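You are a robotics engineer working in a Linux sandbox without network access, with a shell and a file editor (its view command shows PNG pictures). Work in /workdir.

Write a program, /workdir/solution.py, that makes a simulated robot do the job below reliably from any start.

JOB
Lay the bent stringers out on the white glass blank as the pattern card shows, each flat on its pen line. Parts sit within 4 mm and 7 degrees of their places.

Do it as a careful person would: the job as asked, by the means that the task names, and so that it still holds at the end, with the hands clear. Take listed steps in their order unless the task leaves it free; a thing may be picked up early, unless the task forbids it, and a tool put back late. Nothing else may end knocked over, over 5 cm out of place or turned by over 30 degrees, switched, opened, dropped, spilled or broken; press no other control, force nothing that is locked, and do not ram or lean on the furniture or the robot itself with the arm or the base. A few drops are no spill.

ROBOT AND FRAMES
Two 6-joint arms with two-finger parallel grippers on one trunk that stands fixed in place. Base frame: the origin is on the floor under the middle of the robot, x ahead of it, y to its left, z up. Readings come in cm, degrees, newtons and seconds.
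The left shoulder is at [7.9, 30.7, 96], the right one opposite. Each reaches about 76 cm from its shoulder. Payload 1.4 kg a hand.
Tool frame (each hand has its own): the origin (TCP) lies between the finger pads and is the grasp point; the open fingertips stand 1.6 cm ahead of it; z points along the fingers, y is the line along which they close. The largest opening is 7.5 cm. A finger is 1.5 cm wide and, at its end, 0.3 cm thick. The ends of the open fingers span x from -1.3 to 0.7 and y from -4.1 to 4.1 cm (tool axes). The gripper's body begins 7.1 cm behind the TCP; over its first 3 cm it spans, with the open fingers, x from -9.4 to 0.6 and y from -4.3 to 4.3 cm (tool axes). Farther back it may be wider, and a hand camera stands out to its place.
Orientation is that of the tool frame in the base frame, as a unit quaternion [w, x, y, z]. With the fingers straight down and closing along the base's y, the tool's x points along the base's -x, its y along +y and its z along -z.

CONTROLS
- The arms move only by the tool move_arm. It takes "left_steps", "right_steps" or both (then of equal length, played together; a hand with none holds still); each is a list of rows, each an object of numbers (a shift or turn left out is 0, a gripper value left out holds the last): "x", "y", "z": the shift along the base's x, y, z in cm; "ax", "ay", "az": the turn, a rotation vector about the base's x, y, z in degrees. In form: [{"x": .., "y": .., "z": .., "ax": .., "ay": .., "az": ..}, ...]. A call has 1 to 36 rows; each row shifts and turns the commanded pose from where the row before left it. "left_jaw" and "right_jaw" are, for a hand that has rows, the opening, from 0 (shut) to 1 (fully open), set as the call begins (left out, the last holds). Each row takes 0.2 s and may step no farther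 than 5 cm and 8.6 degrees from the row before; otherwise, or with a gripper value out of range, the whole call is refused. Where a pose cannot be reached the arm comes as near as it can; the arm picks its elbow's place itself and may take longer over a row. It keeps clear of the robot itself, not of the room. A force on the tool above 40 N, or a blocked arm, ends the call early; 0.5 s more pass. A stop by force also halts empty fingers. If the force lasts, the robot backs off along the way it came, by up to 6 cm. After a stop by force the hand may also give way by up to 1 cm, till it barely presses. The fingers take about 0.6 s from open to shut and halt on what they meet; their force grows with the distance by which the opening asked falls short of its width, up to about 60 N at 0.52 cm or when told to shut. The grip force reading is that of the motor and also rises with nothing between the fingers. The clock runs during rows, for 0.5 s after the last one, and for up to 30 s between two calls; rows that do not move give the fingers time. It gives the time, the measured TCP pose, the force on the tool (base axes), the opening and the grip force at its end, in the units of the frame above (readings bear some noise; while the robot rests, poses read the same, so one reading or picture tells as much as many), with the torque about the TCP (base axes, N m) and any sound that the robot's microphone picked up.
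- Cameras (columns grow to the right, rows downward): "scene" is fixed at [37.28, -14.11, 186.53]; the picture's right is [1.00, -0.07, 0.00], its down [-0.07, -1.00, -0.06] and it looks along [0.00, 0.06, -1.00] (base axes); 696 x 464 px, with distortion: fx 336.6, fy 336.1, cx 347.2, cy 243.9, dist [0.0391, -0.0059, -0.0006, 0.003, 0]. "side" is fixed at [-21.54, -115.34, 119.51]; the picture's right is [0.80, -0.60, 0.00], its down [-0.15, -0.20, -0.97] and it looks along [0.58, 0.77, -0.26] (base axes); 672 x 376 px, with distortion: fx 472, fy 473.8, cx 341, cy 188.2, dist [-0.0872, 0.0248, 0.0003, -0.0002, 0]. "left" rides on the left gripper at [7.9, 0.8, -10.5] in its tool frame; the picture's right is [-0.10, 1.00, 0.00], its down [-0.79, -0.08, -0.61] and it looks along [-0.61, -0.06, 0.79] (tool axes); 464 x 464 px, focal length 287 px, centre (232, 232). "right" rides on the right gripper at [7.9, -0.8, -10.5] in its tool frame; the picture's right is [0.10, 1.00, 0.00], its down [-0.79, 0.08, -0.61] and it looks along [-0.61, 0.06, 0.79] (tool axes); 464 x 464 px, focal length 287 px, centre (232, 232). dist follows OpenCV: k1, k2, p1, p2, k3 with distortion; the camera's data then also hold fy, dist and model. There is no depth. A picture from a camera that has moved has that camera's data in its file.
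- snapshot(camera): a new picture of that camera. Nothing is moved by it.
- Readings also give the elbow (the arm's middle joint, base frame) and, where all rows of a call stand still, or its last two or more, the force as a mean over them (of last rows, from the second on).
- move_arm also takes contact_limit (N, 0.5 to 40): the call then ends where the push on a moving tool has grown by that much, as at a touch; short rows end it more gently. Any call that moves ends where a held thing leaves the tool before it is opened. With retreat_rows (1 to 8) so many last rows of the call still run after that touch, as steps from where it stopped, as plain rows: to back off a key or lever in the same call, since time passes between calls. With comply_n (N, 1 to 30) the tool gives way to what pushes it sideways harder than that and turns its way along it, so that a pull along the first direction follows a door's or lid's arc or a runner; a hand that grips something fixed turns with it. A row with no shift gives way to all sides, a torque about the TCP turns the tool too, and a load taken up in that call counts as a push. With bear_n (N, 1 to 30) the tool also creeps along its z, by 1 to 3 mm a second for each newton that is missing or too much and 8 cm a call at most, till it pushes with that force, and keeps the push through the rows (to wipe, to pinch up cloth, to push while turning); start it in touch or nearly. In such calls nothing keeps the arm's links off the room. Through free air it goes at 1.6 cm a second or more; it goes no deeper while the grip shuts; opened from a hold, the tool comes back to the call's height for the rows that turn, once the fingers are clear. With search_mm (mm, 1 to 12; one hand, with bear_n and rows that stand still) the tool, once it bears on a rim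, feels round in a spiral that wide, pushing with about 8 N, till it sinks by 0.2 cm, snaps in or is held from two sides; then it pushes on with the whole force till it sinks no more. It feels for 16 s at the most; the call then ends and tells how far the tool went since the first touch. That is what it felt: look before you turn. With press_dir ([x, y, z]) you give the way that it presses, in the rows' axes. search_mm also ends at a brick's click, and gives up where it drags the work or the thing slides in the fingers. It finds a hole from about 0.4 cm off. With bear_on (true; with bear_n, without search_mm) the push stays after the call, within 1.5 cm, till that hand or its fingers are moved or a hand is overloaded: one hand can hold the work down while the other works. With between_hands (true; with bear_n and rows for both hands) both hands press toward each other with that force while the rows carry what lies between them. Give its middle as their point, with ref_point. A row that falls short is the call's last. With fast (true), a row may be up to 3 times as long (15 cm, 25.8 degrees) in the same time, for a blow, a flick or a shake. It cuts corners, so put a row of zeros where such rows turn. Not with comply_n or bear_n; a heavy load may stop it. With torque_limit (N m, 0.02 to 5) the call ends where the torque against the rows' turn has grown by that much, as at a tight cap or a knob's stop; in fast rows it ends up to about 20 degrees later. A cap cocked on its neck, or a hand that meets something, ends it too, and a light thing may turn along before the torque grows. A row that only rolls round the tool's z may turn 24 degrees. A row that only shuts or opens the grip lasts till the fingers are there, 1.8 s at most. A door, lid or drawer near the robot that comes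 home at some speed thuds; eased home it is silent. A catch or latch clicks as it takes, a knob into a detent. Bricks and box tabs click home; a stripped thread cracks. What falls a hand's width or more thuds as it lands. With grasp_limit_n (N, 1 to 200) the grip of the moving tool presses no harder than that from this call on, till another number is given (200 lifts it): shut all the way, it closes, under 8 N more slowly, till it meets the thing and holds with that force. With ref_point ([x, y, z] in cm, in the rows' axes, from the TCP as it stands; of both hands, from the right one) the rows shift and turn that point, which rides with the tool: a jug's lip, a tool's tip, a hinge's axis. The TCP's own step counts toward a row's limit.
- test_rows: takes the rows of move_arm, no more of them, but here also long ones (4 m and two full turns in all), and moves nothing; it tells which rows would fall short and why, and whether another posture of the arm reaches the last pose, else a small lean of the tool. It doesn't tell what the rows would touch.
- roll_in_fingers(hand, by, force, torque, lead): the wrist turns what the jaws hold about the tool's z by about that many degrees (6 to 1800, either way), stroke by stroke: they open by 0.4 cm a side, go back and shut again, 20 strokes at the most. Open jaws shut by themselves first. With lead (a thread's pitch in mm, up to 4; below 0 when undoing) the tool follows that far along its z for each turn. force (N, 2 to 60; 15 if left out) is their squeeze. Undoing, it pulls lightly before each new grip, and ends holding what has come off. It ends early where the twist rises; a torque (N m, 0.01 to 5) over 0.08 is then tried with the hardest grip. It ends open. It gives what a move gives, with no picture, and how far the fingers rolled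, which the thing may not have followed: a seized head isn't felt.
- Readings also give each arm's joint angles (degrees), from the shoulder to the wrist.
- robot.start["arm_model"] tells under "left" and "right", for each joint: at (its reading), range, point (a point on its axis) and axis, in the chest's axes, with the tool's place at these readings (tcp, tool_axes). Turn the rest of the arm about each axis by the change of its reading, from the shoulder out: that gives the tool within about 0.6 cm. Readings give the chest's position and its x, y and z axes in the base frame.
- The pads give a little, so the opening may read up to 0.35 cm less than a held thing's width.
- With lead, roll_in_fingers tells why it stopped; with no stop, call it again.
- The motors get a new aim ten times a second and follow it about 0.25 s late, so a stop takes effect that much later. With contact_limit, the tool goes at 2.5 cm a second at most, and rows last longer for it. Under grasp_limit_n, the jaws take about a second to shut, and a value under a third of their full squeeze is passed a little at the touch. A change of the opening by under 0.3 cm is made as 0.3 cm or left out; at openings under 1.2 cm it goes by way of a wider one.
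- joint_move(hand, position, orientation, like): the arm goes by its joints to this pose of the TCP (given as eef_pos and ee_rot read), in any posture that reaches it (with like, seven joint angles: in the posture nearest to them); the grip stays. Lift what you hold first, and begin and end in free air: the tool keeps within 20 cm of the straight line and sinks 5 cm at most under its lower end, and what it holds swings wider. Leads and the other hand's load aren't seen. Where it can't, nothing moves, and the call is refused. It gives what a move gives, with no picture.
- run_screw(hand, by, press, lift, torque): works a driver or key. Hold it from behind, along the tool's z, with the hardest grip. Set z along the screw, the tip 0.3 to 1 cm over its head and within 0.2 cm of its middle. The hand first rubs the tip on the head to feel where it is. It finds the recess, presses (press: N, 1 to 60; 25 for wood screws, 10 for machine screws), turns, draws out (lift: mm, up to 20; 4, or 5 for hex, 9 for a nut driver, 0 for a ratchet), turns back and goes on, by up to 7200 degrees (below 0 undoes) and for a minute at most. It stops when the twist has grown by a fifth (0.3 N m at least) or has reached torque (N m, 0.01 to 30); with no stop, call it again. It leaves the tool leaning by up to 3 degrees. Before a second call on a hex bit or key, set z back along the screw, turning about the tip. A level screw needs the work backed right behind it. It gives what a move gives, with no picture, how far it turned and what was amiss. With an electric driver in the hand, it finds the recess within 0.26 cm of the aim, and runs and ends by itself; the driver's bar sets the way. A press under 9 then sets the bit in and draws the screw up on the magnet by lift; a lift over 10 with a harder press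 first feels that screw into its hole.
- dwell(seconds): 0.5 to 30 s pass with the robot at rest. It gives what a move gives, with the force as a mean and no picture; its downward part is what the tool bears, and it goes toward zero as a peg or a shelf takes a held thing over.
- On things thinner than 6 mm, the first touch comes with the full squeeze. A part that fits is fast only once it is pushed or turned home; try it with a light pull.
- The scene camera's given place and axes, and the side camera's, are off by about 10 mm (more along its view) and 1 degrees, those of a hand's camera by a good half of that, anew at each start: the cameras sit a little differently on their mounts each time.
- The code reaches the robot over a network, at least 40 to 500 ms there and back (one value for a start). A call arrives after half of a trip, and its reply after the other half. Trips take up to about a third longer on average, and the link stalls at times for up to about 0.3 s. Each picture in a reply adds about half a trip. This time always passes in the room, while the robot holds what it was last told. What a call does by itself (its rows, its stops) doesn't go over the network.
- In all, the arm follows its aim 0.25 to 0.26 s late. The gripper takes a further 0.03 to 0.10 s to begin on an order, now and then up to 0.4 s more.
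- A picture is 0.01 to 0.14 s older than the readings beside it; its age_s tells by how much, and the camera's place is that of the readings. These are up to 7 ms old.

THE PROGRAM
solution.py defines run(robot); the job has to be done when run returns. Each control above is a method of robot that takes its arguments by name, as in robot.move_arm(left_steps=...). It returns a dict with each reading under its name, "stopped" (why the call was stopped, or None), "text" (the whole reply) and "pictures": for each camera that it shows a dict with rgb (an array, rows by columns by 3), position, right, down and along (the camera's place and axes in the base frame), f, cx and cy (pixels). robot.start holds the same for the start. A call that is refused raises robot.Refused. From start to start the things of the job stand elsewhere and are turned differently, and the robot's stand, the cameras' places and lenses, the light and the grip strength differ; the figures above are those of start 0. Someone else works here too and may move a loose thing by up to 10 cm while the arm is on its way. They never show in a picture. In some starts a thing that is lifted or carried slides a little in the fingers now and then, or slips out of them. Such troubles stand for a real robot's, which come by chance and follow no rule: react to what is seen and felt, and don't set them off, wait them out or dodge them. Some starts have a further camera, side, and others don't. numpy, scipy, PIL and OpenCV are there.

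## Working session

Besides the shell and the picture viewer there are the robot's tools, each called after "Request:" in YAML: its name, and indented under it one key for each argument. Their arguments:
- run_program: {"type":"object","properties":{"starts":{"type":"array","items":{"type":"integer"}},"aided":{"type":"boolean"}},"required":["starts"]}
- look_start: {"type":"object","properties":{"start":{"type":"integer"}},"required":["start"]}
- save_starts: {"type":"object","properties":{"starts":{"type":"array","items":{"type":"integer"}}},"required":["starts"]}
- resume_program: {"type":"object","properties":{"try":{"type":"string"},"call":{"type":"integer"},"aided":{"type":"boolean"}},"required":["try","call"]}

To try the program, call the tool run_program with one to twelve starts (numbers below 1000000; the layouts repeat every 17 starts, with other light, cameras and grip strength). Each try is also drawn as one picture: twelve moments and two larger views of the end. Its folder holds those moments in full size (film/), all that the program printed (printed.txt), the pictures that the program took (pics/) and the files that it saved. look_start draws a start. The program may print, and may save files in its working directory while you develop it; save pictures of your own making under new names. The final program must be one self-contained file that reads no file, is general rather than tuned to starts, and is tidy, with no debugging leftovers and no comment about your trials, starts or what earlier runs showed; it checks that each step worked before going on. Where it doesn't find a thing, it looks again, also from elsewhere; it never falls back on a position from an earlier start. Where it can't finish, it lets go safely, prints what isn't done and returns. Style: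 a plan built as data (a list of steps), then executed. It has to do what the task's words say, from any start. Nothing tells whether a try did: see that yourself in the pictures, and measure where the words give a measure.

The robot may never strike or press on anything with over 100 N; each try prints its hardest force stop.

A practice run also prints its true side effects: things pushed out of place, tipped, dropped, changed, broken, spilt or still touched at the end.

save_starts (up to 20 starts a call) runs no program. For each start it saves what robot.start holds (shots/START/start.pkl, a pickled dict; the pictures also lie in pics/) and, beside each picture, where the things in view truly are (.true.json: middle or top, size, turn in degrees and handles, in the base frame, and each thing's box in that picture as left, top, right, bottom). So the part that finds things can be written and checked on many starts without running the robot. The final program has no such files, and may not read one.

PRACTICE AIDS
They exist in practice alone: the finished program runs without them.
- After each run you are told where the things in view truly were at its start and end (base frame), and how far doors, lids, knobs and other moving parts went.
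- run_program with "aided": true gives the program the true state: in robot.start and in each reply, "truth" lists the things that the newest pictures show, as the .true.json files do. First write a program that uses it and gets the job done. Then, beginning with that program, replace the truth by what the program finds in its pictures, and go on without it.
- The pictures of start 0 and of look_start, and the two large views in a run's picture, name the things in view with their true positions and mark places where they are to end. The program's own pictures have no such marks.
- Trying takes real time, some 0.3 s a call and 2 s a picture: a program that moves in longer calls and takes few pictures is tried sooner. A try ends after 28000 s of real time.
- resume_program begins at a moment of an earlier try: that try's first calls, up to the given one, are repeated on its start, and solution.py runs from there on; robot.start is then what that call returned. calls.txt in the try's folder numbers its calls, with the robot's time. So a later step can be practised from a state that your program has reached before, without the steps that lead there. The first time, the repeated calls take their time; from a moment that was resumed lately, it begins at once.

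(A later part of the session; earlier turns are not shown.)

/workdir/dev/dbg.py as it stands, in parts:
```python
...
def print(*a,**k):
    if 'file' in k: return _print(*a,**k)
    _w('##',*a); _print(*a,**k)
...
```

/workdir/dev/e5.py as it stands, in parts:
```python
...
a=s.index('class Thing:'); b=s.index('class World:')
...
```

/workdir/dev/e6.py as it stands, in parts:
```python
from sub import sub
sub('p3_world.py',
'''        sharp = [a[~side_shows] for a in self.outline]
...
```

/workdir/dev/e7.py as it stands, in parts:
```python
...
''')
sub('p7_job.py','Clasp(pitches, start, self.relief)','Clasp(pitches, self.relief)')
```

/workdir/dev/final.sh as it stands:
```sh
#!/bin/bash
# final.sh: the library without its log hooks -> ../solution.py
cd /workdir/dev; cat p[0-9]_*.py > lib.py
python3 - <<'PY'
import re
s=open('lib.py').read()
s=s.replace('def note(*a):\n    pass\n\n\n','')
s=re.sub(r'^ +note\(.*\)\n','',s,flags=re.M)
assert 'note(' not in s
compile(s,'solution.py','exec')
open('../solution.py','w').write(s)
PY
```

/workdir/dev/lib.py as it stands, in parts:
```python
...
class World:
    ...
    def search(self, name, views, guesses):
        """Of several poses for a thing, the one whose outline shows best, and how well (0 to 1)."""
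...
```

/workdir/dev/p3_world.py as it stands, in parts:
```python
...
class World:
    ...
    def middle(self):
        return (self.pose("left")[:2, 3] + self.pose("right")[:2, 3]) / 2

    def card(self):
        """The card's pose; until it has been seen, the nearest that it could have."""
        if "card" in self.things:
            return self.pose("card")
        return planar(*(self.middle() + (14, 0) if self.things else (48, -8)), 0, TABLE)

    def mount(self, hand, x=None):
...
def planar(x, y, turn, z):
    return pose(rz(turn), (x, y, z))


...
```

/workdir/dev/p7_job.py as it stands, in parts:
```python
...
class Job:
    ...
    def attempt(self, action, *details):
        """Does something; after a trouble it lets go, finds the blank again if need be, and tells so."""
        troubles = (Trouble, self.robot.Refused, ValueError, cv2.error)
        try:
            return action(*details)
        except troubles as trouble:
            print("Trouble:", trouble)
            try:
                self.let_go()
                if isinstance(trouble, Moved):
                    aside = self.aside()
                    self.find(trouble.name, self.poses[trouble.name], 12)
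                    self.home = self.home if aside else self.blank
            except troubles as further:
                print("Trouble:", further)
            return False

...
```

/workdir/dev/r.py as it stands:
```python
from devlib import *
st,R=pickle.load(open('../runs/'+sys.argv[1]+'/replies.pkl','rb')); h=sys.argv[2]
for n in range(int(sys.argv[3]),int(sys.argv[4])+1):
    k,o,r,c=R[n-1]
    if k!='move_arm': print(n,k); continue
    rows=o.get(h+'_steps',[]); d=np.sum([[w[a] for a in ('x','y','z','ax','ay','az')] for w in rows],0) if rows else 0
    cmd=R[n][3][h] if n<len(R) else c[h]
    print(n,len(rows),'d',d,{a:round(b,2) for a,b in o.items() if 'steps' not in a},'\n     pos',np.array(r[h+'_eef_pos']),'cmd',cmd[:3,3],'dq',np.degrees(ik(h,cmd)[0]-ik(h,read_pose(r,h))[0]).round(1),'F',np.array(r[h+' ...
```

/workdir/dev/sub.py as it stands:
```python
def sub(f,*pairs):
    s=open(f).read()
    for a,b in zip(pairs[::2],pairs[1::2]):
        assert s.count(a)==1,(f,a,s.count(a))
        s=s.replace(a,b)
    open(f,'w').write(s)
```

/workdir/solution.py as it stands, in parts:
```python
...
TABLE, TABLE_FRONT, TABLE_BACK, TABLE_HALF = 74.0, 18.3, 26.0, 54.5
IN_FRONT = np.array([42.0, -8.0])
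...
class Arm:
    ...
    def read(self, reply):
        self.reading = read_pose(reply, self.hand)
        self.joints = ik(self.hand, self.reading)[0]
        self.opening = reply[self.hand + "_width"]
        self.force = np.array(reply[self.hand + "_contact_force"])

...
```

```bash
cd /workdir/runs && for r in 030_start13 030_start4; do echo == $r; grep -v "hover\|shut\|STEP" $r/debug.txt | cut -c1-170 | sed 's/ open .* share/ share/'; done
```

```text
== 030_start13
[64] PARTS 14 30 bla[40.3 25.3 75.9]1.00 bla[52.  29.5 75.8]0.99 bla[41.5 36.8 75.4]0.87 bla[36.1 27.2 75.7]0.86 gre[ 40.1 -30.   75.8]1.00 gre[ 36.2 -45.5  75.2]1.00 red
[67] PICK v0 red [38.3 -9.6 75. ] ->7 right cost 0.5 share 0.97 moved 0.02 0.2 t=169
[92]   laid v5 share 0.97 [0.1  0.38] 1
[92] INJECT part black [40.32 25.27 75.87] -> [47.82 31.1  75.87]
[95] PICK v6 orange [45.5 19.9 75.9] ->9 left cost 0.4 share 0.97 moved 0.06 0.4 t=222
[112]   laid v9 share 0.97 [0.11 0.17] 2
[114] PICK v10 black [36.2 27.2 75.7] ->4 left cost 0.6 share 0.96 moved 0.04 0.7 t=253
[138]   laid v14 share 0.98 [0.05 0.04] 3
[141] PICK v15 green [ 40.1 -30.   75.8] ->11 right cost 0.7 share 0.98 moved 0.02 0.4 t=299
[149] INJECT blank -6 -4 12
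[151]    weak blank [ 3 20]/[ 36 149] slack 1 mv 4.5
[151] ## Trouble: the blank is not where it was
[167] find blank [43.7  -2.47 74.87] 0.8848632848632845
[167] PARTS 14 6 gre[29.5 -8.3 74.4]1.00
[169] PICK v22 green [29.5 -8.3 74.4] ->11 left cost 0.2 share 0.98 moved 0.01 0.2 t=356
[195]   laid v27 share 0.98 [0.1  0.15] 4
[197] PICK v28 black [41.5 36.9 75.4] ->2 left cost 0.8 share 0.97 moved 0.03 0.2 t=398
[227]   laid v34 share 0.98 [0.34 0.2 ] 4
[229] PICK v35 black [49.2  3.1 74.9] ->2 left cost 0.6 share 0.98 moved 0.02 0.2 t=448
[246]   laid v38 share 0.98 [0.14 0.4 ] 5
[248] PICK v39 orange [37.8 21.1 75.9] ->12 left cost 1.0 share 0.97 moved 0.29 5.8 t=480
[276]   laid v44 share 0.97 [0.07 0.97] 6
[276] INJECT left -3 7 8
[278]    weak left [8 0]/[35 53] slack 1 mv 3.8
[278] PICK v45 black [48.4 37.6 75.8] ->6 left cost 1.1 share 0.02 moved 0.09 1.1 t=537
[278] ## Trouble: the black stringer is not where it was
[286]    weak left [15 14]/[45 59] slack 1 mv 3.9
[286]    weak left [38 14]/[67 84] slack 1 mv 4.2
[286]    weak left [1 1]/[40 50] slack 1 mv 0.0
[286]    weak left [25 17]/[48 61] slack 1 mv 3.9
[286] ## Trouble: the left slab is not where it was
[298] find left [44.31 26.2  75.  ] 0.8324695880251433
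[298] PARTS 14 6 bla[52.  29.5 75.8]0.96 bla[40.3 25.3 75.9]0.96
[300] PICK v52 black [40.3 25.2 75.9] ->6 left cost 1.0 share 0.97 moved 0.01 0.5 t=574
[318]   laid v55 share 0.98 [0.13 0.18] 7
[321] PICK v56 blue [ 47.9 -39.   75.8] ->13 right cost 1.1 share 0.97 moved 0.02 0.2 t=608
[340]   laid v59 share 0.97 [0.07 0.38] 8
[342] PICK v60 green [ 36.2 -45.5  75.2] ->8 right cost 1.2 share 0.98 moved 0.04 0.4 t=646
[362]   laid v63 share 0.98 [0.04 0.09] 9
[364] PICK v64 red [ 32.1 -42.7  74.2] ->1 right cost 0.5 share 0.97 moved 0.02 0.4 t=688
[382]   laid v67 share 0.97 [0.05 0.36] 10
[382] INJECT laid black [51.96 29.51 75.82]
[382] ## Trouble: matmul: Input operand 1 has a mismatch in its core dimension 0, with gufunc signature (n?,k),(k,m?)->(n?,m?) (size 3 is different from 5)
[384] PICK v68 blue [ 52.5 -38.   75.8] ->10 right cost 1.6 share 0.97 moved 0.01 0.9 t=719
[404]   laid v71 share 0.97 [0.06 0.09] 12
[406] PICK v72 red [ 52.4 -40.9  75.7] ->5 right cost 1.0 share 0.78 moved 0.33 3.2 t=758
[426]   laid v75 share 0.97 [0.28 0.96] 12
[429] PICK v76 red [36.3  5.  75. ] ->5 left cost 0.5 share 0.97 moved 0.10 0.5 t=799
[446]   laid v79 share 0.97 [0.15 1.18] 13
[449] PICK v80 red [ 48.5 -27.   75.8] ->3 right cost 2.9 share 0.97 moved 0.02 0.3 t=849
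[476]   laid v85 share 0.97 [0.28 0.23] 13
[479] PICK v86 red [51.   4.9 74.9] ->3 left cost 1.0 share 0.97 moved 0.16 0.6 t=926
[491] ## Trouble: the blank is not where it was
[507] find blank [43.43 -2.47 74.88] 0.8962241865167221
[507] PARTS 14 6 red[50.9  4.8 75. ]1.00 red[25.6 13.2 75.4]0.35
[568] PARTS 15 30 bla[52.  29.5 75.8]0.99
[570] PICK v94 black [52.  29.5 75.8] ->0 left cost 2.4 share 0.97 moved 0.04 0.4 t=1078
[596]   laid v98 share 0.98 [0.15 0.23] 14
[609] PARTS 15 6 
[609] CHECK 14 0:0.08/0 1:0.06/1 2:0.10/0 3:0.14/1 4:0.07/0 5:0.18/1 6:0.10/0 7:0.12/0 8:0.06/0 9:0.10/0 10:0.04/0 11:0.12/0 12:0.06/1 13:0.10/0
[611] END 14 [43.45 -2.46 74.89] t=1154
== 030_start4
[64] PARTS 14 30 bla[31.5 25.  75.8]1.00 bla[45.  32.2 75.8]1.00 bla[24.7  7.  74.8]0.92 bla[37.5 13.  75.1]0.88 gre[34.4 -1.1 75.1]1.00 gre[ 47.7 -13.5  74.7]1.00 red[ 4
[66] PICK v0 red [31.1 -2.8 75.1] ->1 right cost 0.5 share 0.97 moved 0.02 0.3 t=150
[96]   laid v6 share 0.97 [0.16 0.76] 1
[96] INJECT part red [45.14  7.21 74.95] -> [41.3  15.89 74.95]
[98] PICK v7 green [34.4 -1.1 75.1] ->8 right cost 0.5 share 0.98 moved 0.02 0.1 t=206
[118]   laid v10 share 0.98 [0.09 0.27] 2
[120] PICK v11 green [ 47.7 -13.5  74.7] ->11 right cost 1.0 share 0.98 moved 0.01 0.3 t=248
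[140]   laid v14 share 0.98 [0.16 0.14] 3
[143] PICK v15 black [24.7  7.  74.8] ->2 left cost 1.1 share 0.97 moved 0.02 0.2 t=289
[150] INJECT blank -6 -4 12
[151] short left [32.3   3.61 81.11] [33.93  4.41 81.16]
[152] short left [34.01  2.71 83.35] [33.93  4.41 81.16]
[153] short left [35.42  2.34 87.64] [33.93  4.41 81.16]
[153] ## Trouble: the left arm cannot get to its pose
[165]    weak blank [1 3]/[ 46 133] slack 1 mv 0.0
[165]    weak blank [0 5]/[ 43 130] slack 3 mv 0.0
[165]    weak blank [3 5]/[ 42 181] slack 3 mv 0.0
[165]    weak blank [0 4]/[ 44 126] slack 3 mv 0.0
[165] ## Trouble: the blank is not where it was
[178] find blank [37.76 -0.63 74.92] 0.8891207557874222
[178] PARTS 15 6 bla[36.7  0.  75. ]1.00 red[45.   7.2 75. ]1.00
[180] PICK v22 black [36.8  0.  75. ] ->4 left cost 0.4 share 0.98 moved 0.01 0.2 t=359
[201]   laid v26 share 0.98 [0.1  0.47] 4
[203] PICK v27 red [45.2  7.3 75.1] ->3 left cost 0.5 share 0.97 moved 0.22 4.0 t=395
[234]   laid v33 share 0.97 [0.44 0.48] 4
[236] PICK v34 red [46.   6.5 74.9] ->3 left cost 0.5 share 0.97 moved 0.02 0.3 t=458
[263]   laid v39 share 0.97 [0.1  0.18] 5
[265] PICK v40 orange [39.6 21.9 75.8] ->12 left cost 0.2 share 0.97 moved 0.02 0.2 t=504
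[288]   laid v44 share 0.97 [0.14 0.22] 6
[288] INJECT right -3 -7 8
[290] PICK v45 black [37.5 13.  75.2] ->2 left cost 1.0 share 0.89 moved 0.05 1.1 t=538
[312]   laid v49 share 0.98 [0.12 0.31] 7
[314] PICK v50 red [41.3 15.9 75.8] ->7 left cost 0.4 share 0.00 moved 0.00 0.0 t=569
[314] ## Trouble: the red stringer is not where it was
[322] PARTS 14 4 
[324] PICK v55 black [31.5 25.  75.8] ->6 left cost 0.5 share 0.98 moved 0.02 0.2 t=586
[342]   laid v58 share 0.98 [0.06 0.13] 8
[344] PICK v59 orange [31.7 22.3 75.9] ->9 left cost 0.2 share 0.97 moved 0.04 0.3 t=614
[371]   laid v64 share 0.97 [0.06 0.64] 9
[374]    weak right [0 0]/[41 59] slack 3 mv 0.0
[374] PICK v65 red [ 36.  -34.8  75.8] ->5 right cost 1.0 share 0.00 moved 0.18 2.5 t=655
[374] ## Trouble: the red stringer is not where it was
[382]    weak right [0 2]/[40 46] slack 1 mv 0.0
[382]    weak right [32  0]/[43 70] slack 1 mv 2.5
[382]    weak right [0 3]/[29 85] slack 1 mv 0.0
[382]    weak right [1 4]/[41 47] slack 1 mv 0.0
[382] ## Trouble: the right slab is not where it was
[394] find right [ 35.12 -36.63  75.  ] 0.8295351950904283
[394]    weak right [43 50]/[45 50] slack 1 mv 0.5
[394] PARTS 14 6 red[ 40.  -28.5  75.8]1.00
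[396] PICK v72 red [ 40.1 -28.5  75.8] ->5 right cost 1.1 share 0.97 moved 0.08 0.5 t=690
[413]   laid v75 share 0.97 [0.17 1.09] 10
[413] INJECT laid black [45.04 32.23 75.81]
[413] ## Trouble: matmul: Input operand 1 has a mismatch in its core dimension 0, with gufunc signature (n?,k),(k,m?)->(n?,m?) (size 3 is different from 5)
[415] PICK v76 red [ 49.2 -30.5  74. ] ->7 right cost 1.4 share 0.97 moved 0.08 0.6 t=717
[434]   laid v79 share 0.97 [0.08 0.57] 12
[436] PICK v80 blue [ 39.2 -40.5  75.8] ->13 right cost 1.4 share 0.97 moved 0.06 0.3 t=743
[458]   laid v84 share 0.97 [0.08 0.22] 13
[460] PICK v85 blue [ 43.9 -39.5  75.7] ->10 right cost 1.8 share 0.97 moved 0.06 0.3 t=774
[480]   laid v88 share 0.97 [0.02 0.28] 14
[493] PARTS 13 6 
[493] CHECK 13 1:0.17/1 2:0.07/0 3:0.16/0 4:0.11/1 5:0.18/1 6:0.09/0 7:0.13/1 8:0.11/0 9:0.06/1 10:0.14/0 11:0.20/0 12:0.16/0 13:0.07/0
[554] PARTS 14 30 bla[45.  32.2 75.8]0.99
[557] PICK v95 black [45.1 32.2 75.8] ->0 left cost 1.1 share 0.97 moved 0.07 0.3 t=912
[582]   laid v99 share 0.98 [0.35 0.81] 13
[585] PICK v100 black [43.4 -6.6 75. ] ->0 right cost 0.3 share 0.98 moved 0.16 0.4 t=969
[604]   laid v103 share 0.98 [0.16 0.59] 14
[617] PARTS 14 6 
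[617] CHECK 13 1:0.17/1 2:0.06/0 3:0.17/0 4:0.12/1 5:0.17/1 6:0.08/0 7:0.12/1 8:0.10/0 9:0.05/1 10:0.13/0 11:0.18/0 12:0.15/0 13:0.08/0
[620] PICK v110 black [43.3 -7.1 75. ] ->0 right cost 0.3 share 0.98 moved 0.07 0.9 t=1032
[644]   laid v114 share 0.98 [0.04 0.47] 14
[657] PARTS 14 6 
[657] CHECK 14 0:0.12/0 1:0.18/1 2:0.06/0 3:0.18/0 4:0.12/1 5:0.17/1 6:0.08/0 7:0.12/0 8:0.11/0 9:0.05/1 10:0.13/0 11:0.18/0 12:0.14/0 13:0.09/0
[659] END 14 [37.77 -0.62 74.94] t=1105
```

```bash
cd /workdir/runs && awk -F'[][]' '$2>=476 && $2<=507' 030_start13/debug.txt | cut -c1-190; cd ../dev; export OMP_NUM_THREADS=1 OPENBLAS_NUM_THREADS=1; python3 r.py 030_start13 left 486 494 | cut -c1-200; grep -h hover ../runs/02[89]*/debug.txt | python3 -c "
import sys,re,numpy as np
A=np.array([[int(x) for x in re.search(r'\[ *(\d+) +(\d+)\]/\[ *(\d+) +(\d+)\]',l).groups()] for l in sys.stdin]); f=A[:,:2].sum(1); d=A[:,2:].sum(1); r=f/np.maximum(d,1)
print(len(A),np.percentile(d,[0,1,10,50]),np.sort(r)[:12].round(2),d[np.argsort(r)[:12]])"; ls ../runs/030_start13/pics | sed -n '1,3p'; ls ../runs/030_start13/pics | grep "^49"
```

```text
[476]   laid v85 share 0.97 [0.28 0.23] 13
[479] PICK v86 red [51.   4.9 74.9] ->3 left cost 1.0 open 1.7 pr True z [-0.   -0.17 -0.99] share 0.97 moved 0.16 0.6 t=926
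[484]   shut w 0.21 off [ 0.08 -0.35  0.15] F [ 3. -4. 11.]
[488]   hover v87 share 0.94 off [-0.03 -0.02  2.22] ang 1.2 grip [-1.03  1.48  1.69] n [-0.11 -0.01 -0.99] F [-1.  2.  1.] sl 1 [35 10]/[39 10]
[491] ## Trouble: the blank is not where it was
[507] find blank [43.43 -2.47 74.88] 0.8962241865167221
[507] PARTS 14 6 red[50.9  4.8 75. ]1.00 red[25.6 13.2 75.4]0.35
[507] STEP look closely at stringers that are left
[507] STEP look again for missing stringers
486 3 d [-0.04  0.02  3.    0.    0.   -0.  ] {} 
     pos [49.8   6.25 80.42] cmd [49.72  6.6  80.97] dq [ 0.3 -0.8  0.2  0.8  0.1 -0.1] F [ 1.  0. -3.] w 0.21 q [ 29.  62.   0.  50.  64.  80. -61.] 
487 7 d [-0.15  0.05 -2.35  0.44  0.2  -0.14] {} 
     pos [49.48  6.48 78.87] cmd [49.57  6.65 78.62] dq [ 0.2  0.1  0.3 -0.5  0.2 -0.1] F [-1.  2.  1.] w 0.21 q [ 29.  62.   0.  53.  62.  80. -61.] 
488 snapshot
489 3 d [ 0.05 -0.01 -1.78  1.13  0.32 -0.27] {} 
     pos [49.44  6.5  76.93] cmd [49.62  6.64 76.84] dq [ 0.1  0.   0.1 -0.4  0.5 -0.1] F [-7.  4.  1.] w 0.21 q [ 30.  65.   0.  52.  61.  80. -61.] 
490 2 d [ 0.1  -0.03 -0.24  0.15 -0.31 -0.12] {} 
     pos [49.58  6.5  76.68] cmd [49.72  6.62 76.6 ] dq [ 0.  -0.2  0.6 -0.7  0.4 -0.2] F [-7.  3.  2.] w 0.21 q [ 30.  65.   0.  52.  60.  81. -61.] 
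491 snapshot
492 2 d [-0.14 -0.12  0.21 -0.2   0.5   0.13] {} 
     pos [49.57  6.43 76.71] cmd [49.58  6.5  76.81] dq [ 0.  -0.  -0.2  0.3  0.1  0.1] F [-4.  2.  0.] w 0.21 q [ 30.  65.   0.  52.  60.  81. -61.] 
493 2 d [0. 0. 0. 0. 0. 0.] {'grasp_limit_n': 18.0, 'left_jaw': 0.17} 
     pos [49.6   6.47 76.72] cmd [49.58  6.5  76.81] dq [-0.  -0.1 -0.1  0.2  0.1  0.2] F [-1.  1.  1.] w 1.29 q [ 30.  65.   0.  52.  60.  81. -61.] 
494 5 d [-0.01 -0.01  3.25 -0.16 -0.01 -0.16] {} 
     pos [49.65  6.42 79.53] cmd [49.57  6.49 80.06] dq [ 0.  -0.9  0.6  0.2  0.1  0. ] F [ 0.  0. -2.] w 1.29 q [ 30.  64.   0.  48.  66.  81. -61.] 
742 [ 0.   14.23 32.1  94.5 ] [0.   0.   0.   0.   0.   0.52 0.57 0.68 0.72 0.74 0.74 0.74] [  0   0   0   0   0  21  46  37  36  42 239 137]
000_left.json
000_left.png
000_right.json
494_left.json
494_left.png
497_right.json
497_right.png
```

```bash
cd /workdir/dev && python3 - <<'EOF'
from sub import sub
sub('p3_world.py',"""        return planar(*(self.middle() + (14, 0) if self.things else (48, -8)), 0, TABLE)
""","""        return planar(*(self.middle() + (14, 0) if self.things else IN_FRONT + (6, 0)), 0, TABLE)
""")
sub('p7_job.py','''        troubles = (Trouble, self.robot.Refused, ValueError, cv2.error)
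''','','except troubles as trouble:','except Exception as trouble:','except troubles as further:','except Exception as further:')
EOF
./final.sh; cd ..; awk 'length>120' solution.py | wc -l; grep -n "#" solution.py; grep -n "open(\|pickle\|truth\|note\|debug\|print(" solution.py; python3 - <<'EOF'
import ast,re
s=open('/workdir/solution.py').read(); t=ast.parse(s)
names=set()
for n in ast.walk(t):
    if isinstance(n,(ast.FunctionDef,ast.ClassDef)): names.add(n.name)
    if isinstance(n,ast.Name) and isinstance(n.ctx,ast.Store) and n.id.isupper(): names.add(n.id)
    if isinstance(n,ast.Attribute) and isinstance(n.ctx,ast.Store): names.add(n.attr)
print('once:',[n for n in names if len(re.findall(r'\b'+n+r'\b',s))<2])
for f in ast.walk(t):
    if isinstance(f,ast.FunctionDef):
        st={n.id for n in ast.walk(f) if isinstance(n,ast.Name) and isinstance(n.ctx,ast.Store)}|{a.arg for a in f.args.args}
        ld={n.id for n in ast.walk(f) if isinstance(n,ast.Name) and isinstance(n.ctx,ast.Load)}
        u=st-ld-{'_','self'}
        if u: print(f.name,u)
EOF
tail -75 solution.py
```

```text
0
20:# ---------------------------------------------------------------- geometry
113:# -------------------------------------------------------------- kinematics
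182:# ------------------------------------------------- the things of the job
239:# ---------------------------------------------------------------- pictures
394:# ------------------------------------ where the cameras and large things are
400:# What is allowed for in turn to make a view fit: a shift of the things that don't, and a factor on the joints' play.
878:# ------------------------------------------------------------ the stringers
881:COLOURS = [(0.4, 0.9, 0.26), (2.27, 0.5, 0.18), (-1.92, 0.5, 0.22)]    # hue, its range, usual strength
1198:# -------------------------------------------------------------------- arms
1401:# ------------------------------------------------------ planning the grasps
1559:# ---------------------------------------------------------- moving the blank
1704:# ------------------------------------------------------------------ the job
1706:# Where a hand looks from: ahead of and outward from the middle of a place, and from which direction (degrees).
1713:# Shift and turn (degrees) up to which a part counts as laid: at first, when laid often, and with the blank aside.
1715:# How far a part may have turned and shifted since it was last seen: loose, just laid, and in the fingers.
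1742:    # What is known
1808:    # Looking
1912:    # Planning the moves
1976:    # Moving one part
2125:    # Moving the blank
2169:    # The steps of the plan; each tells whether it worked
2103:            print("Trouble:", trouble)
2111:                print("Trouble:", further)
2164:            print("Trouble:", trouble)
2268:            print("Not done:", name)
2274:            print(f"Not done: one of the {PATTERN[target][0]} lines has no stringer on it")
once: ['run']
__init__ {'total'}
        """Lays all the parts that are known and free on their lines."""
        return any(self.attempt(self.advance) for _ in range(60))

    def look_closely(self):
        """Looks closely at the parts for which there was no move, and lays out what can then be taken."""
        for part in self.loose():
            if not self.pinned(part):
                self.seek(part)
        return self.lay_out()

    def look_again(self):
        """If lines are free, and not for want of pinned parts, looks over the table anew and lays out what shows."""
        if not self.free_lines() or len(self.unseen) and any(map(self.pinned, self.parts)):
            return True
        self.surveys += 1
        stations = [(ahead + 2 * (-1) ** self.surveys, out + 2, -azimuth) for ahead, out, azimuth in SURVEY]
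        self.study(self.both_tour(self.world.middle(), stations, 24), self.world.middle() + (2.5, 0), (19.5, 49))
        return self.lay_out()

    def uncover(self):
        """While lines are bare, sets the blank aside and lays out what lay under it."""
        for _ in range(3):
            hidden = any(map(self.pinned, self.parts)) or any(map(self.lacking, SHAPES))
            goal = self.aside_pose() if hidden and len(self.laid(ROUGH)) < len(PATTERN) else None
            if goal is None:
                break
            self.carry_blank(goal)
            self.study(self.both_tour(self.home[:3, 3], WIDE_LOOK[:4], 24), self.home[:3, 3], 14)
            self.lay_out()
            self.unseen = self.unseen[beyond_blank(self.blank, self.unseen) < 1.5]
        return not self.aside() or len(self.laid(ROUGH)) == len(PATTERN) or self.look_again()

    def put_back(self):
        """Returns the blank to where it lay."""
        if self.aside():
            self.carry_blank(planar(*self.home[:2, 3], heading(self.home), TABLE + MAT_THICK + BLANK_THICK))
            self.unseen = apply(self.home, blank_grid(1.0))
        return not self.aside()

    def check(self):
        """Looks at the laid parts from all sides, and sets right those that are off."""
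        if not self.checked:
            self.study(self.both_tour(self.blank[:3, 3], BLANK_LOOK, 22), self.blank[:3, 3], 13)
            self.checked = True
        return self.lay_out()

    def done(self):
        return self.checked and not self.aside() and not self.free_lines()


PREPARE = [("move the hands aside", Job.stand_aside),
           ("find the blank and the slabs", Job.find_bench),
           ("survey the table", Job.survey)]
WORK = [("lay the stringers out", Job.lay_out),
        ("look closely at stringers that are left", Job.look_closely),
        ("look again for missing stringers", Job.look_again),
        ("fetch stringers from under the blank", Job.uncover),
        ("put the blank back", Job.put_back),
        ("check the pattern", Job.check)]
PLAN = PREPARE + 5 * WORK


def run(robot):
    job = Job(robot)
    for name, step in PLAN:
        if job.done():
            break
        if not any(job.attempt(step, job) for _ in range(3)):
            print("Not done:", name)
            if (name, step) in PREPARE:
                break
    job.attempt(job.stand_aside)
    if job.blank is not None:
        for target in job.free_lines():
            print(f"Not done: one of the {PATTERN[target][0]} lines has no stringer on it")
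```

```bash
cd /workdir; wc -l solution.py; python3 -m py_compile solution.py && echo ok; grep -n "open(\|imwrite\|np.save\|pickle\|note(" solution.py | head; cat dev/chk.py; sed -n 1,60p solution.py
```

```text
2274 solution.py
ok
"""chk.py 'bx by bt, x y t, ...' : true misfit (cm/deg) of each listed part"""
import sys; from lib import *
def chk(s):
    A=[np.array(a.split(),float) for a in s.split(',')]; b=A[0]; best=None
    for q in (0,90):
        C=np.array([(l.min(0)+l.max(0))[:2]/2 for _,l in PATTERN])@rz(np.radians(b[2]+q))[:2,:2].T+b[:2]
        D=np.linalg.norm(np.array(A[1:])[:,None,:2]-C,axis=2); i,j=linear_sum_assignment(D)
        if best is None or D[i,j].sum()<best[0].sum(): best=D[i,j],j,(np.array(A[1:])[:,:2]-C[j]).mean(0)
    t=[abs((a[2]-b[2]+45)%90-45) for a in A[1:]]
    print(len(t),'max %.2f cm %.0f deg |'%(best[0].max(),max(t)),' '.join(f'{k}:{d:.2f}' for k,d in sorted(zip(best[1],best[0]))),'mean',best[2].round(2))
for s in sys.argv[1:]: chk(s)
"""Lays the bent stringers on the pen lines of the glass blank.

The hand cameras survey the table. The edges of the blank, slabs, mat and card tell where each picture was truly
taken from, and so how far the soft arms are off their readings. The stringers are found in 3D from several views.
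Each is pinched across a leg, carried over its line, aimed by the camera, let go and measured. If the blank lies on
stringers, both hands set it aside and put it back afterwards. Lengths are in cm, and angles in radians unless told.
"""
import contextlib
import itertools
import math
from collections import namedtuple

import cv2
import numpy as np
from scipy.optimize import linear_sum_assignment, linprog
from scipy.spatial import cKDTree
from scipy.spatial.transform import Rotation


# ---------------------------------------------------------------- geometry


def rot(v):
    return cv2.Rodrigues(np.asarray(v, float))[0]


def rotvec(R):
    return Rotation.from_matrix(R).as_rotvec()


def rx(a):
    c, s = math.cos(a), math.sin(a)
    return np.array([[1, 0, 0], [0, c, -s], [0, s, c]])


def ry(a):
    c, s = math.cos(a), math.sin(a)
    return np.array([[c, 0, s], [0, 1, 0], [-s, 0, c]])


def rz(a):
    c, s = math.cos(a), math.sin(a)
    return np.array([[c, -s, 0], [s, c, 0], [0, 0, 1]])


def pose(R=None, p=(0, 0, 0)):
    T = np.eye(4)
    if R is not None:
        T[:3, :3] = R
    T[:3, 3] = p
    return T


def inv(T):
    return np.linalg.inv(T)


def apply(T, P):
    """Points carried by a pose, or by each of many poses."""
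    shift = T[:3, 3] if T.ndim == 2 else T[:, None, :3, 3]
```

Request:
run_program:
  starts: [68,69,70,71,72,73]

```text
start 68: the program ran to its end; ended at 806 s after 428 calls; force stops 0; side effects: none; picture: runs/031_start68/film.png
truly, at the start (base frame, cm): white glass blank middle [46.6, -11.2, 74.5], turned 168.0 degrees; long corner stringer middle [40.3, 14.1, 75.8], turned 152.0 degrees; long corner stringer middle [36.9, 15.8, 75.3], turned 2.0 degrees; long corner stringer middle [65.5, 16.4, 74.1], turned -91.0 degrees; long corner stringer middle [54.9, 21.6, 75.8], turned -40.0 degrees; hook stringer middle [41.8, 8.9, 75.8], turned -85.0 degrees; hook stringer middle [49.7, 9.5, 75.8], turned -85.0 degrees; short corner stringer middle [53.4, -39.0, 75.9], turned 149.0 degrees; short corner stringer middle [50.1, -46.2, 75.1], turned -160.0 degrees; short corner stringer middle [52.3, -46.4, 75.6], turned -117.0 degrees; short corner stringer middle [56.8, -40.2, 75.8], turned -62.0 degrees; square loop stringer middle [53.8, -22.9, 74.9], turned 54.0 degrees; square loop stringer middle [49.1, -37.6, 75.8], turned 134.0 degrees; zigzag stringer middle [49.4, -50.0, 75.8], turned -107.0 degrees; zigzag stringer middle [53.9, -51.4, 75.8], turned -107.0 degrees; matchbox middle [43.0, 55.0, 74.9], turned -20.0 degrees
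truly, at the end (base frame, cm): white glass blank middle [46.6, -11.2, 74.5], turned 168.0 degrees; long corner stringer middle [41.1, -2.8, 74.9], turned 78.0 degrees; long corner stringer middle [52.1, -19.4, 74.9], turned -102.0 degrees; long corner stringer middle [38.4, -16.9, 74.9], turned 168.0 degrees; long corner stringer middle [55.0, -5.7, 74.9], turned -11.0 degrees; hook stringer middle [45.5, -11.9, 74.9], turned -101.0 degrees; hook stringer middle [47.5, -10.6, 74.9], turned 78.0 degrees; short corner stringer middle [52.9, -21.0, 74.9], turned -102.0 degrees; short corner stringer middle [56.3, -4.8, 74.9], turned -11.0 degrees; short corner stringer middle [36.8, -17.6, 74.9], turned 168.0 degrees; short corner stringer middle [40.2, -1.5, 74.9], turned 78.0 degrees; square loop stringer middle [48.4, -3.2, 74.9], turned 78.0 degrees; square loop stringer middle [44.9, -18.9, 74.9], turned -102.0 degrees; zigzag stringer middle [39.5, -9.8, 74.9], turned 168.0 degrees; zigzag stringer middle [53.7, -12.8, 74.9], turned -12.0 degrees; yellow pane middle [34.0, 67.5, 80.2], turned -180.0 degrees
Trouble: the blank is not where it was

start 69: the program ran to its end; ended at 1712 s after 905 calls; force stops 0; side effects: none; picture: runs/031_start69/film.png
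truly, at the start (base frame, cm): white glass blank middle [45.6, -1.1, 74.6], turned 5.0 degrees; long corner stringer middle [53.3, 31.8, 75.4], turned 53.0 degrees; long corner stringer middle [57.1, 12.5, 74.3], turned -3.0 degrees; long corner stringer middle [51.5, 25.9, 75.6], turned 28.0 degrees; long corner stringer middle [56.1, 36.4, 75.8], turned -36.0 degrees; hook stringer middle [43.8, 22.8, 75.8], turned -81.0 degrees; hook stringer middle [51.7, 24.0, 75.8], turned -81.0 degrees; short corner stringer middle [50.1, -43.4, 74.1], turned -171.0 degrees; short corner stringer middle [53.7, -22.9, 75.8], turned -55.0 degrees; square loop stringer middle [59.4, -5.1, 74.6], turned 48.0 degrees; square loop stringer middle [49.6, -19.9, 75.8], turned 86.0 degrees; zigzag stringer middle [47.5, -33.6, 75.8], turned -100.0 degrees; zigzag stringer middle [52.2, -34.4, 75.8], turned -100.0 degrees; ribbed cooling slab middle [48.5, 30.5, 74.8], turned -81.0 degrees; ribbed cooling slab middle [44.9, -28.1, 74.8], turned -100.0 degrees; pattern card middle [71.6, 1.7, 88.3], turned -91.0 degrees
truly, at the end (base frame, cm): white glass blank middle [45.8, -1.3, 74.5], turned 8.0 degrees; long corner stringer middle [51.5, 6.6, 74.9], turned 9.0 degrees; long corner stringer middle [53.7, -7.3, 74.9], turned -81.0 degrees; long corner stringer middle [37.9, 4.6, 74.9], turned 97.0 degrees; long corner stringer middle [39.6, -9.3, 74.9], turned -172.0 degrees; hook stringer middle [45.2, -2.2, 74.9], turned -82.0 degrees; hook stringer middle [46.5, -0.3, 74.9], turned 99.0 degrees; short corner stringer middle [38.9, -10.6, 74.9], turned -172.0 degrees; short corner stringer middle [52.7, 8.0, 74.9], turned 9.0 degrees; short corner stringer middle [36.6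, 5.8, 74.9], turned 98.0 degrees; short corner stringer middle [55.2, -8.3, 74.9], turned -82.0 degrees; square loop stringer middle [44.7, 6.8, 74.9], turned 98.0 degrees; square loop stringer middle [46.8, -9.2, 74.9], turned -82.0 degrees; zigzag stringer middle [38.5, -2.2, 74.9], turned -172.0 degrees; zigzag stringer middle [53.0, -0.4, 74.9], turned 9.0 degrees; short candle middle [15.5, -74.0, 77.9], turned -90.0 degrees
Trouble: the right slab is not where it was

start 70: the program ran to its end; ended at 1395 s after 827 calls; force stops 0; side effects: none; picture: runs/031_start70/film.png
truly, at the start (base frame, cm): white glass blank middle [49.2, 0.0, 74.6], turned -5.0 degrees; long corner stringer middle [56.7, 32.3, 75.8], turned 177.0 degrees; long corner stringer middle [53.4, 39.4, 75.0], turned 134.0 degrees; long corner stringer middle [59.0, 30.4, 75.8], turned -52.0 degrees; hook stringer middle [43.6, 20.6, 75.8], turned -97.0 degrees; hook stringer middle [51.6, 19.6, 75.8], turned -97.0 degrees; short corner stringer middle [35.6, -24.1, 75.1], turned 6.0 degrees; short corner stringer middle [41.4, -32.2, 75.4], turned -92.0 degrees; short corner stringer middle [54.5, -27.3, 75.8], turned -55.0 degrees; square loop stringer middle [53.4, -15.2, 74.3], turned -157.0 degrees; square loop stringer middle [57.4, -14.8, 74.4], turned -176.0 degrees; zigzag stringer middle [48.4, -38.0, 75.8], turned -100.0 degrees; zigzag stringer middle [53.1, -38.8, 75.8], turned -100.0 degrees; ribbed cooling slab middle [45.8, -32.5, 74.8], turned -100.0 degrees; matchbox middle [43.0, 65.0, 74.9], turned -20.0 degrees; yellow pane middle [34.0, 77.5, 80.2], turned -180.0 degrees
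truly, at the end (base frame, cm): white glass blank middle [49.1, -0.4, 74.5], turned -5.0 degrees; long corner stringer middle [55.4, -7.9, 74.9], turned -95.0 degrees; long corner stringer middle [41.6, -6.9, 74.9], turned 175.0 degrees; long corner stringer middle [42.8, 7.1, 74.9], turned 86.0 degrees; long corner stringer middle [56.7, 5.9, 74.9], turned -5.0 degrees; hook stringer middle [48.1, -1.0, 74.9], turned -96.0 degrees; hook stringer middle [50.0, 0.5, 74.9], turned 84.0 degrees; short corner stringer middle [58.1, 7.0, 74.9], turned -5.0 degrees; short corner stringer middle [56.6, -9.1, 74.9], turned -96.0 degrees; short corner stringer middle [40.4, -7.9, 74.9], turned 174.0 degrees; short corner stringer middle [41.7, 8.4, 74.9], turned 85.0 degrees; square loop stringer middle [49.9, 7.6, 74.9], turned 85.0 degrees; square loop stringer middle [48.3, -8.4, 74.9], turned -96.0 degrees; zigzag stringer middle [42.0, 0.4, 74.9], turned 176.0 degrees; zigzag stringer middle [56.3, -0.9, 74.9], turned -4.0 degrees; ribbed cooling slab middle [45.8, -32.5, 74.8], turned -100.0 degrees

start 71: the program ran to its end; ended at 758 s after 462 calls; force stops 0; side effects: none; picture: runs/031_start71/film.png
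truly, at the start (base frame, cm): white glass blank middle [43.5, -12.5, 74.5], turned -90.0 degrees; long corner stringer middle [48.4, 15.4, 74.8], turned 38.0 degrees; long corner stringer middle [40.9, 13.2, 76.0], turned 99.0 degrees; long corner stringer middle [45.1, -15.6, 74.9], turned -150.0 degrees; long corner stringer middle [49.5, 20.0, 75.8], turned -49.0 degrees; hook stringer middle [34.6, 9.4, 75.8], turned -94.0 degrees; hook stringer middle [42.6, 8.8, 75.8], turned -94.0 degrees; short corner stringer middle [33.6, -6.6, 74.9], turned 113.0 degrees; short corner stringer middle [49.9, -10.9, 75.0], turned -71.0 degrees; short corner stringer middle [37.3, -15.7, 74.9], turned 76.0 degrees; short corner stringer middle [49.6, -32.9, 75.8], turned -41.0 degrees; square loop stringer middle [49.6, -12.0, 74.9], turned 136.0 degrees; square loop stringer middle [40.6, -18.7, 74.9], turned -168.0 degrees; zigzag stringer middle [46.3, -44.8, 75.8], turned -86.0 degrees; zigzag stringer middle [51.0, -44.4, 75.8], turned -86.0 degrees; ribbed cooling slab middle [42.4, -40.0, 74.8], turned -86.0 degrees
truly, at the end (base frame, cm): white glass blank middle [43.5, -12.5, 74.5], turned -90.0 degrees; long corner stringer middle [36.6, -5.5, 74.9], turned 91.0 degrees; long corner stringer middle [50.5, -5.3, 74.9], turned 0.0 degrees; long corner stringer middle [50.5, -19.6, 74.9], turned -90.0 degrees; long corner stringer middle [36.4, -19.5, 74.9], turned 180.0 degrees; hook stringer middle [42.6, -11.7, 74.9], turned -179.0 degrees; hook stringer middle [44.4, -13.3, 74.9], turned 1.0 degrees; short corner stringer middle [35.3, -4.4, 74.9], turned 90.0 degrees; short corner stringer middle [51.7, -4.2, 74.9], turned 1.0 degrees; short corner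 stringer middle [35.3, -20.7, 74.9], turned -179.0 degrees; short corner stringer middle [51.8, -20.7, 74.9], turned -90.0 degrees; square loop stringer middle [51.6, -12.6, 74.9], turned 0.0 degrees; square loop stringer middle [35.5, -12.6, 74.9], turned 180.0 degrees; zigzag stringer middle [43.6, -19.7, 74.9], turned -90.0 degrees; zigzag stringer middle [43.4, -5.5, 74.9], turned 90.0 degrees; yellow pane middle [29.0, 67.5, 80.2], turned -180.0 degrees

start 72: the program ran to its end; ended at 769 s after 482 calls; force stops 1, the hardest at 40 N; side effects: none; picture: runs/031_start72/film.png
truly, at the start (base frame, cm): white glass blank middle [37.9, -0.6, 74.5], turned -93.0 degrees; long corner stringer middle [39.1, 13.1, 75.6], turned -44.0 degrees; long corner stringer middle [32.7, 23.9, 76.0], turned -93.0 degrees; long corner stringer middle [25.2, 5.5, 74.9], turned -120.0 degrees; long corner stringer middle [46.7, 32.2, 75.8], turned -48.0 degrees; hook stringer middle [32.1, 21.3, 75.8], turned -93.0 degrees; hook stringer middle [40.1, 20.9, 75.8], turned -93.0 degrees; short corner stringer middle [48.2, -30.4, 74.1], turned 125.0 degrees; short corner stringer middle [30.4, -3.5, 74.9], turned 180.0 degrees; short corner stringer middle [45.5, 6.2, 74.9], turned -126.0 degrees; short corner stringer middle [41.1, -28.3, 75.8], turned -33.0 degrees; square loop stringer middle [47.8, -13.4, 74.6], turned -123.0 degrees; square loop stringer middle [34.5, -1.0, 74.9], turned 87.0 degrees; zigzag stringer middle [39.4, -40.5, 75.8], turned -78.0 degrees; zigzag stringer middle [44.1, -39.5, 75.8], turned -78.0 degrees; ribbed cooling slab middle [38.2, 27.9, 74.8], turned -93.0 degrees
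truly, at the end (base frame, cm): white glass blank middle [37.9, -0.6, 74.5], turned -93.0 degrees; long corner stringer middle [30.6, -7.4, 74.9], turned 178.0 degrees; long corner stringer middle [31.2, 6.7, 74.9], turned 88.0 degrees; long corner stringer middle [45.2, 6.0, 74.9], turned -3.0 degrees; long corner stringer middle [44.5, -8.1, 74.9], turned -93.0 degrees; hook stringer middle [37.2, 0.3, 74.9], turned 177.0 degrees; hook stringer middle [38.6, -1.5, 74.9], turned -4.0 degrees; short corner stringer middle [29.2, -8.4, 74.9], turned 178.0 degrees; short corner stringer middle [45.7, -9.3, 74.9], turned -93.0 degrees; short corner stringer middle [46.5, 7.2, 74.9], turned -3.0 degrees; short corner stringer middle [30.0, 8.0, 74.9], turned 87.0 degrees; square loop stringer middle [29.9, -0.4, 74.9], turned 177.0 degrees; square loop stringer middle [46.1, -1.0, 74.9], turned -3.0 degrees; zigzag stringer middle [37.7, -7.8, 74.9], turned -93.0 degrees; zigzag stringer middle [38.3, 6.5, 74.9], turned 87.0 degrees; ribbed cooling slab middle [35.0, -36.4, 74.8], turned -78.0 degrees
Trouble: the arm stopped: stopped in row 1 (left hand): the force on the tool passed its limit at 40 N (the readings are from after the stop); the commanded pose is now the measured one

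start 73: the program ran to its end; ended at 837 s after 495 calls; force stops 0; side effects: none; picture: runs/031_start73/film.png
truly, at the start (base frame, cm): white glass blank middle [43.5, -2.5, 74.5], turned -90.0 degrees; long corner stringer middle [32.1, 21.0, 76.2], turned -6.0 degrees; long corner stringer middle [41.5, 10.8, 75.0], turned 170.0 degrees; long corner stringer middle [39.6, 5.8, 74.6], turned 172.0 degrees; long corner stringer middle [49.4, 28.5, 75.8], turned -57.0 degrees; hook stringer middle [33.1, 20.2, 75.8], turned -102.0 degrees; hook stringer middle [40.9, 18.5, 75.8], turned -102.0 degrees; short corner stringer middle [29.6, -11.1, 74.2], turned -75.0 degrees; short corner stringer middle [35.6, -7.6, 75.0], turned -31.0 degrees; short corner stringer middle [49.8, -26.7, 75.8], turned 9.0 degrees; short corner stringer middle [49.2, -26.2, 75.8], turned -38.0 degrees; square loop stringer middle [49.7, -8.2, 74.9], turned -156.0 degrees; square loop stringer middle [35.8, -11.5, 74.9], turned 6.0 degrees; zigzag stringer middle [46.4, -38.3, 75.8], turned -83.0 degrees; zigzag stringer middle [51.2, -37.7, 75.8], turned -83.0 degrees; ribbed cooling slab middle [42.4, -33.7, 74.8], turned -83.0 degrees
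truly, at the end (base frame, cm): white glass blank middle [43.5, -2.5, 74.5], turned -90.0 degrees; long corner stringer middle [50.6, -9.7, 74.9], turned -91.0 degrees; long corner stringer middle [36.6, 4.4, 74.9], turned 90.0 degrees; long corner stringer middle [50.5, 4.5, 74.9], turned 0.0 degrees; long corner stringer middle [36.5, -9.5, 74.9], turned -180.0 degrees; hook stringer middle [42.7, -1.5, 74.9], turned 179.0 degrees; hook stringer middle [44.5, -3.2, 74.9], turned 0.0 degrees; short corner stringer middle [35.3, -10.7, 74.9], turned 180.0 degrees; short corner stringer middle [35.3, 5.7, 74.9], turned 90.0 degrees; short corner stringer middle [51.6, -10.9, 74.9], turned -90.0 degrees; short corner stringer middle [51.6, 5.6, 74.9], turned 1.0 degrees; square loop stringer middle [35.3, -2.6, 74.9], turned -180.0 degrees; square loop stringer middle [51.8, -2.6, 74.9], turned 0.0 degrees; zigzag stringer middle [43.4, 4.9, 74.9], turned 90.0 degrees; zigzag stringer middle [43.5, -9.8, 74.9], turned -91.0 degrees; ribbed cooling slab middle [42.4, -33.8, 74.8], turned -84.0 degrees
Trouble: the fingers do not hold the red stringer; they are 0.58 cm apart
Trouble: the fingers do not hold the red stringer; they are 0.58 cm apart
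```

```bash
cd /workdir/dev; export OMP_NUM_THREADS=1 OPENBLAS_NUM_THREADS=1
python3 chk.py "46.6 -11.2 168,41.1 -2.8 78,52.1 -19.4 -102,38.4 -16.9 168,55.0 -5.7 -11,45.5 -11.9 -101,47.5 -10.6 78,52.9 -21.0 -102,56.3 -4.8 -11,36.8 -17.6 168,40.2 -1.5 78,48.4 -3.2 78,44.9 -18.9 -102,39.5 -9.8 168,53.7 -12.8 -12" \
"45.8 -1.3 8,51.5 6.6 9,53.7 -7.3 -81,37.9 4.6 97,39.6 -9.3 -172,45.2 -2.2 -82,46.5 -0.3 99,38.9 -10.6 -172,52.7 8.0 9,36.6 5.8 98,55.2 -8.3 -82,44.7 6.8 98,46.8 -9.2 -82,38.5 -2.2 -172,53.0 -0.4 9" \
"49.1 -0.4 -5,55.4 -7.9 -95,41.6 -6.9 175,42.8 7.1 86,56.7 5.9 -5,48.1 -1.0 -96,50.0 0.5 84,58.1 7.0 -5,56.6 -9.1 -96,40.4 -7.9 174,41.7 8.4 85,49.9 7.6 85,48.3 -8.4 -96,42.0 0.4 176,56.3 -0.9 -4" \
"43.5 -12.5 -90,36.6 -5.5 91,50.5 -5.3 0,50.5 -19.6 -90,36.4 -19.5 180,42.6 -11.7 -179,44.4 -13.3 1,35.3 -4.4 90,51.7 -4.2 1,35.3 -20.7 -179,51.8 -20.7 -90,51.6 -12.6 0,35.5 -12.6 180,43.6 -19.7 -90,43.4 -5.5 90" \
"37.9 -0.6 -93,30.6 -7.4 178,31.2 6.7 88,45.2 6.0 -3,44.5 -8.1 -93,37.2 0.3 177,38.6 -1.5 -4,29.2 -8.4 178,45.7 -9.3 -93,46.5 7.2 -3,30.0 8.0 87,29.9 -0.4 177,46.1 -1.0 -3,37.7 -7.8 -93,38.3 6.5 87" \
"43.5 -2.5 -90,50.6 -9.7 -91,36.6 4.4 90,50.5 4.5 0,36.5 -9.5 -180,42.7 -1.5 179,44.5 -3.2 0,35.3 -10.7 180,35.3 5.7 90,51.6 -10.9 -90,51.6 5.6 1,35.3 -2.6 -180,51.8 -2.6 0,43.4 4.9 90,43.5 -9.8 -91"
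cd ../runs; for s in 68 69 70 71 72 73; do echo == $s; cat 031_start$s/printed.txt; done
```

```text
14 max 0.32 cm 1 deg | 0:0.32 1:0.11 2:0.15 3:0.08 4:0.15 5:0.09 6:0.15 7:0.09 8:0.22 9:0.13 10:0.12 11:0.14 12:0.13 13:0.11 mean [-0.01 -0.01]
14 max 0.26 cm 1 deg | 0:0.26 1:0.09 2:0.06 3:0.14 4:0.26 5:0.09 6:0.04 7:0.14 8:0.08 9:0.12 10:0.20 11:0.18 12:0.03 13:0.12 mean [-0.03  0.01]
14 max 0.26 cm 1 deg | 0:0.07 1:0.13 2:0.10 3:0.10 4:0.16 5:0.19 6:0.10 7:0.19 8:0.12 9:0.26 10:0.19 11:0.12 12:0.08 13:0.13 mean [0.04 0.03]
14 max 0.22 cm 1 deg | 0:0.10 1:0.10 2:0.20 3:0.10 4:0.10 5:0.10 6:0.10 7:0.00 8:0.10 9:0.00 10:0.22 11:0.14 12:0.00 13:0.10 mean [ 0.01 -0.02]
14 max 0.24 cm 1 deg | 0:0.15 1:0.09 2:0.06 3:0.04 4:0.09 5:0.14 6:0.18 7:0.09 8:0.11 9:0.17 10:0.09 11:0.24 12:0.17 13:0.18 mean [ 0.01 -0.06]
14 max 0.22 cm 1 deg | 0:0.22 1:0.22 2:0.00 3:0.14 4:0.14 5:0.00 6:0.00 7:0.00 8:0.22 9:0.22 10:0.22 11:0.14 12:0.14 13:0.10 mean [ 0.01 -0.03]
== 68
Trouble: the blank is not where it was
== 69
Trouble: the right slab is not where it was
== 70
== 71
== 72
Trouble: the arm stopped: stopped in row 1 (left hand): the force on the tool passed its limit at 40 N (the readings are from after the stop); the commanded pose is now the measured one
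== 73
Trouble: the fingers do not hold the red stringer; they are 0.58 cm apart
Trouble: the fingers do not hold the red stringer; they are 0.58 cm apart
```

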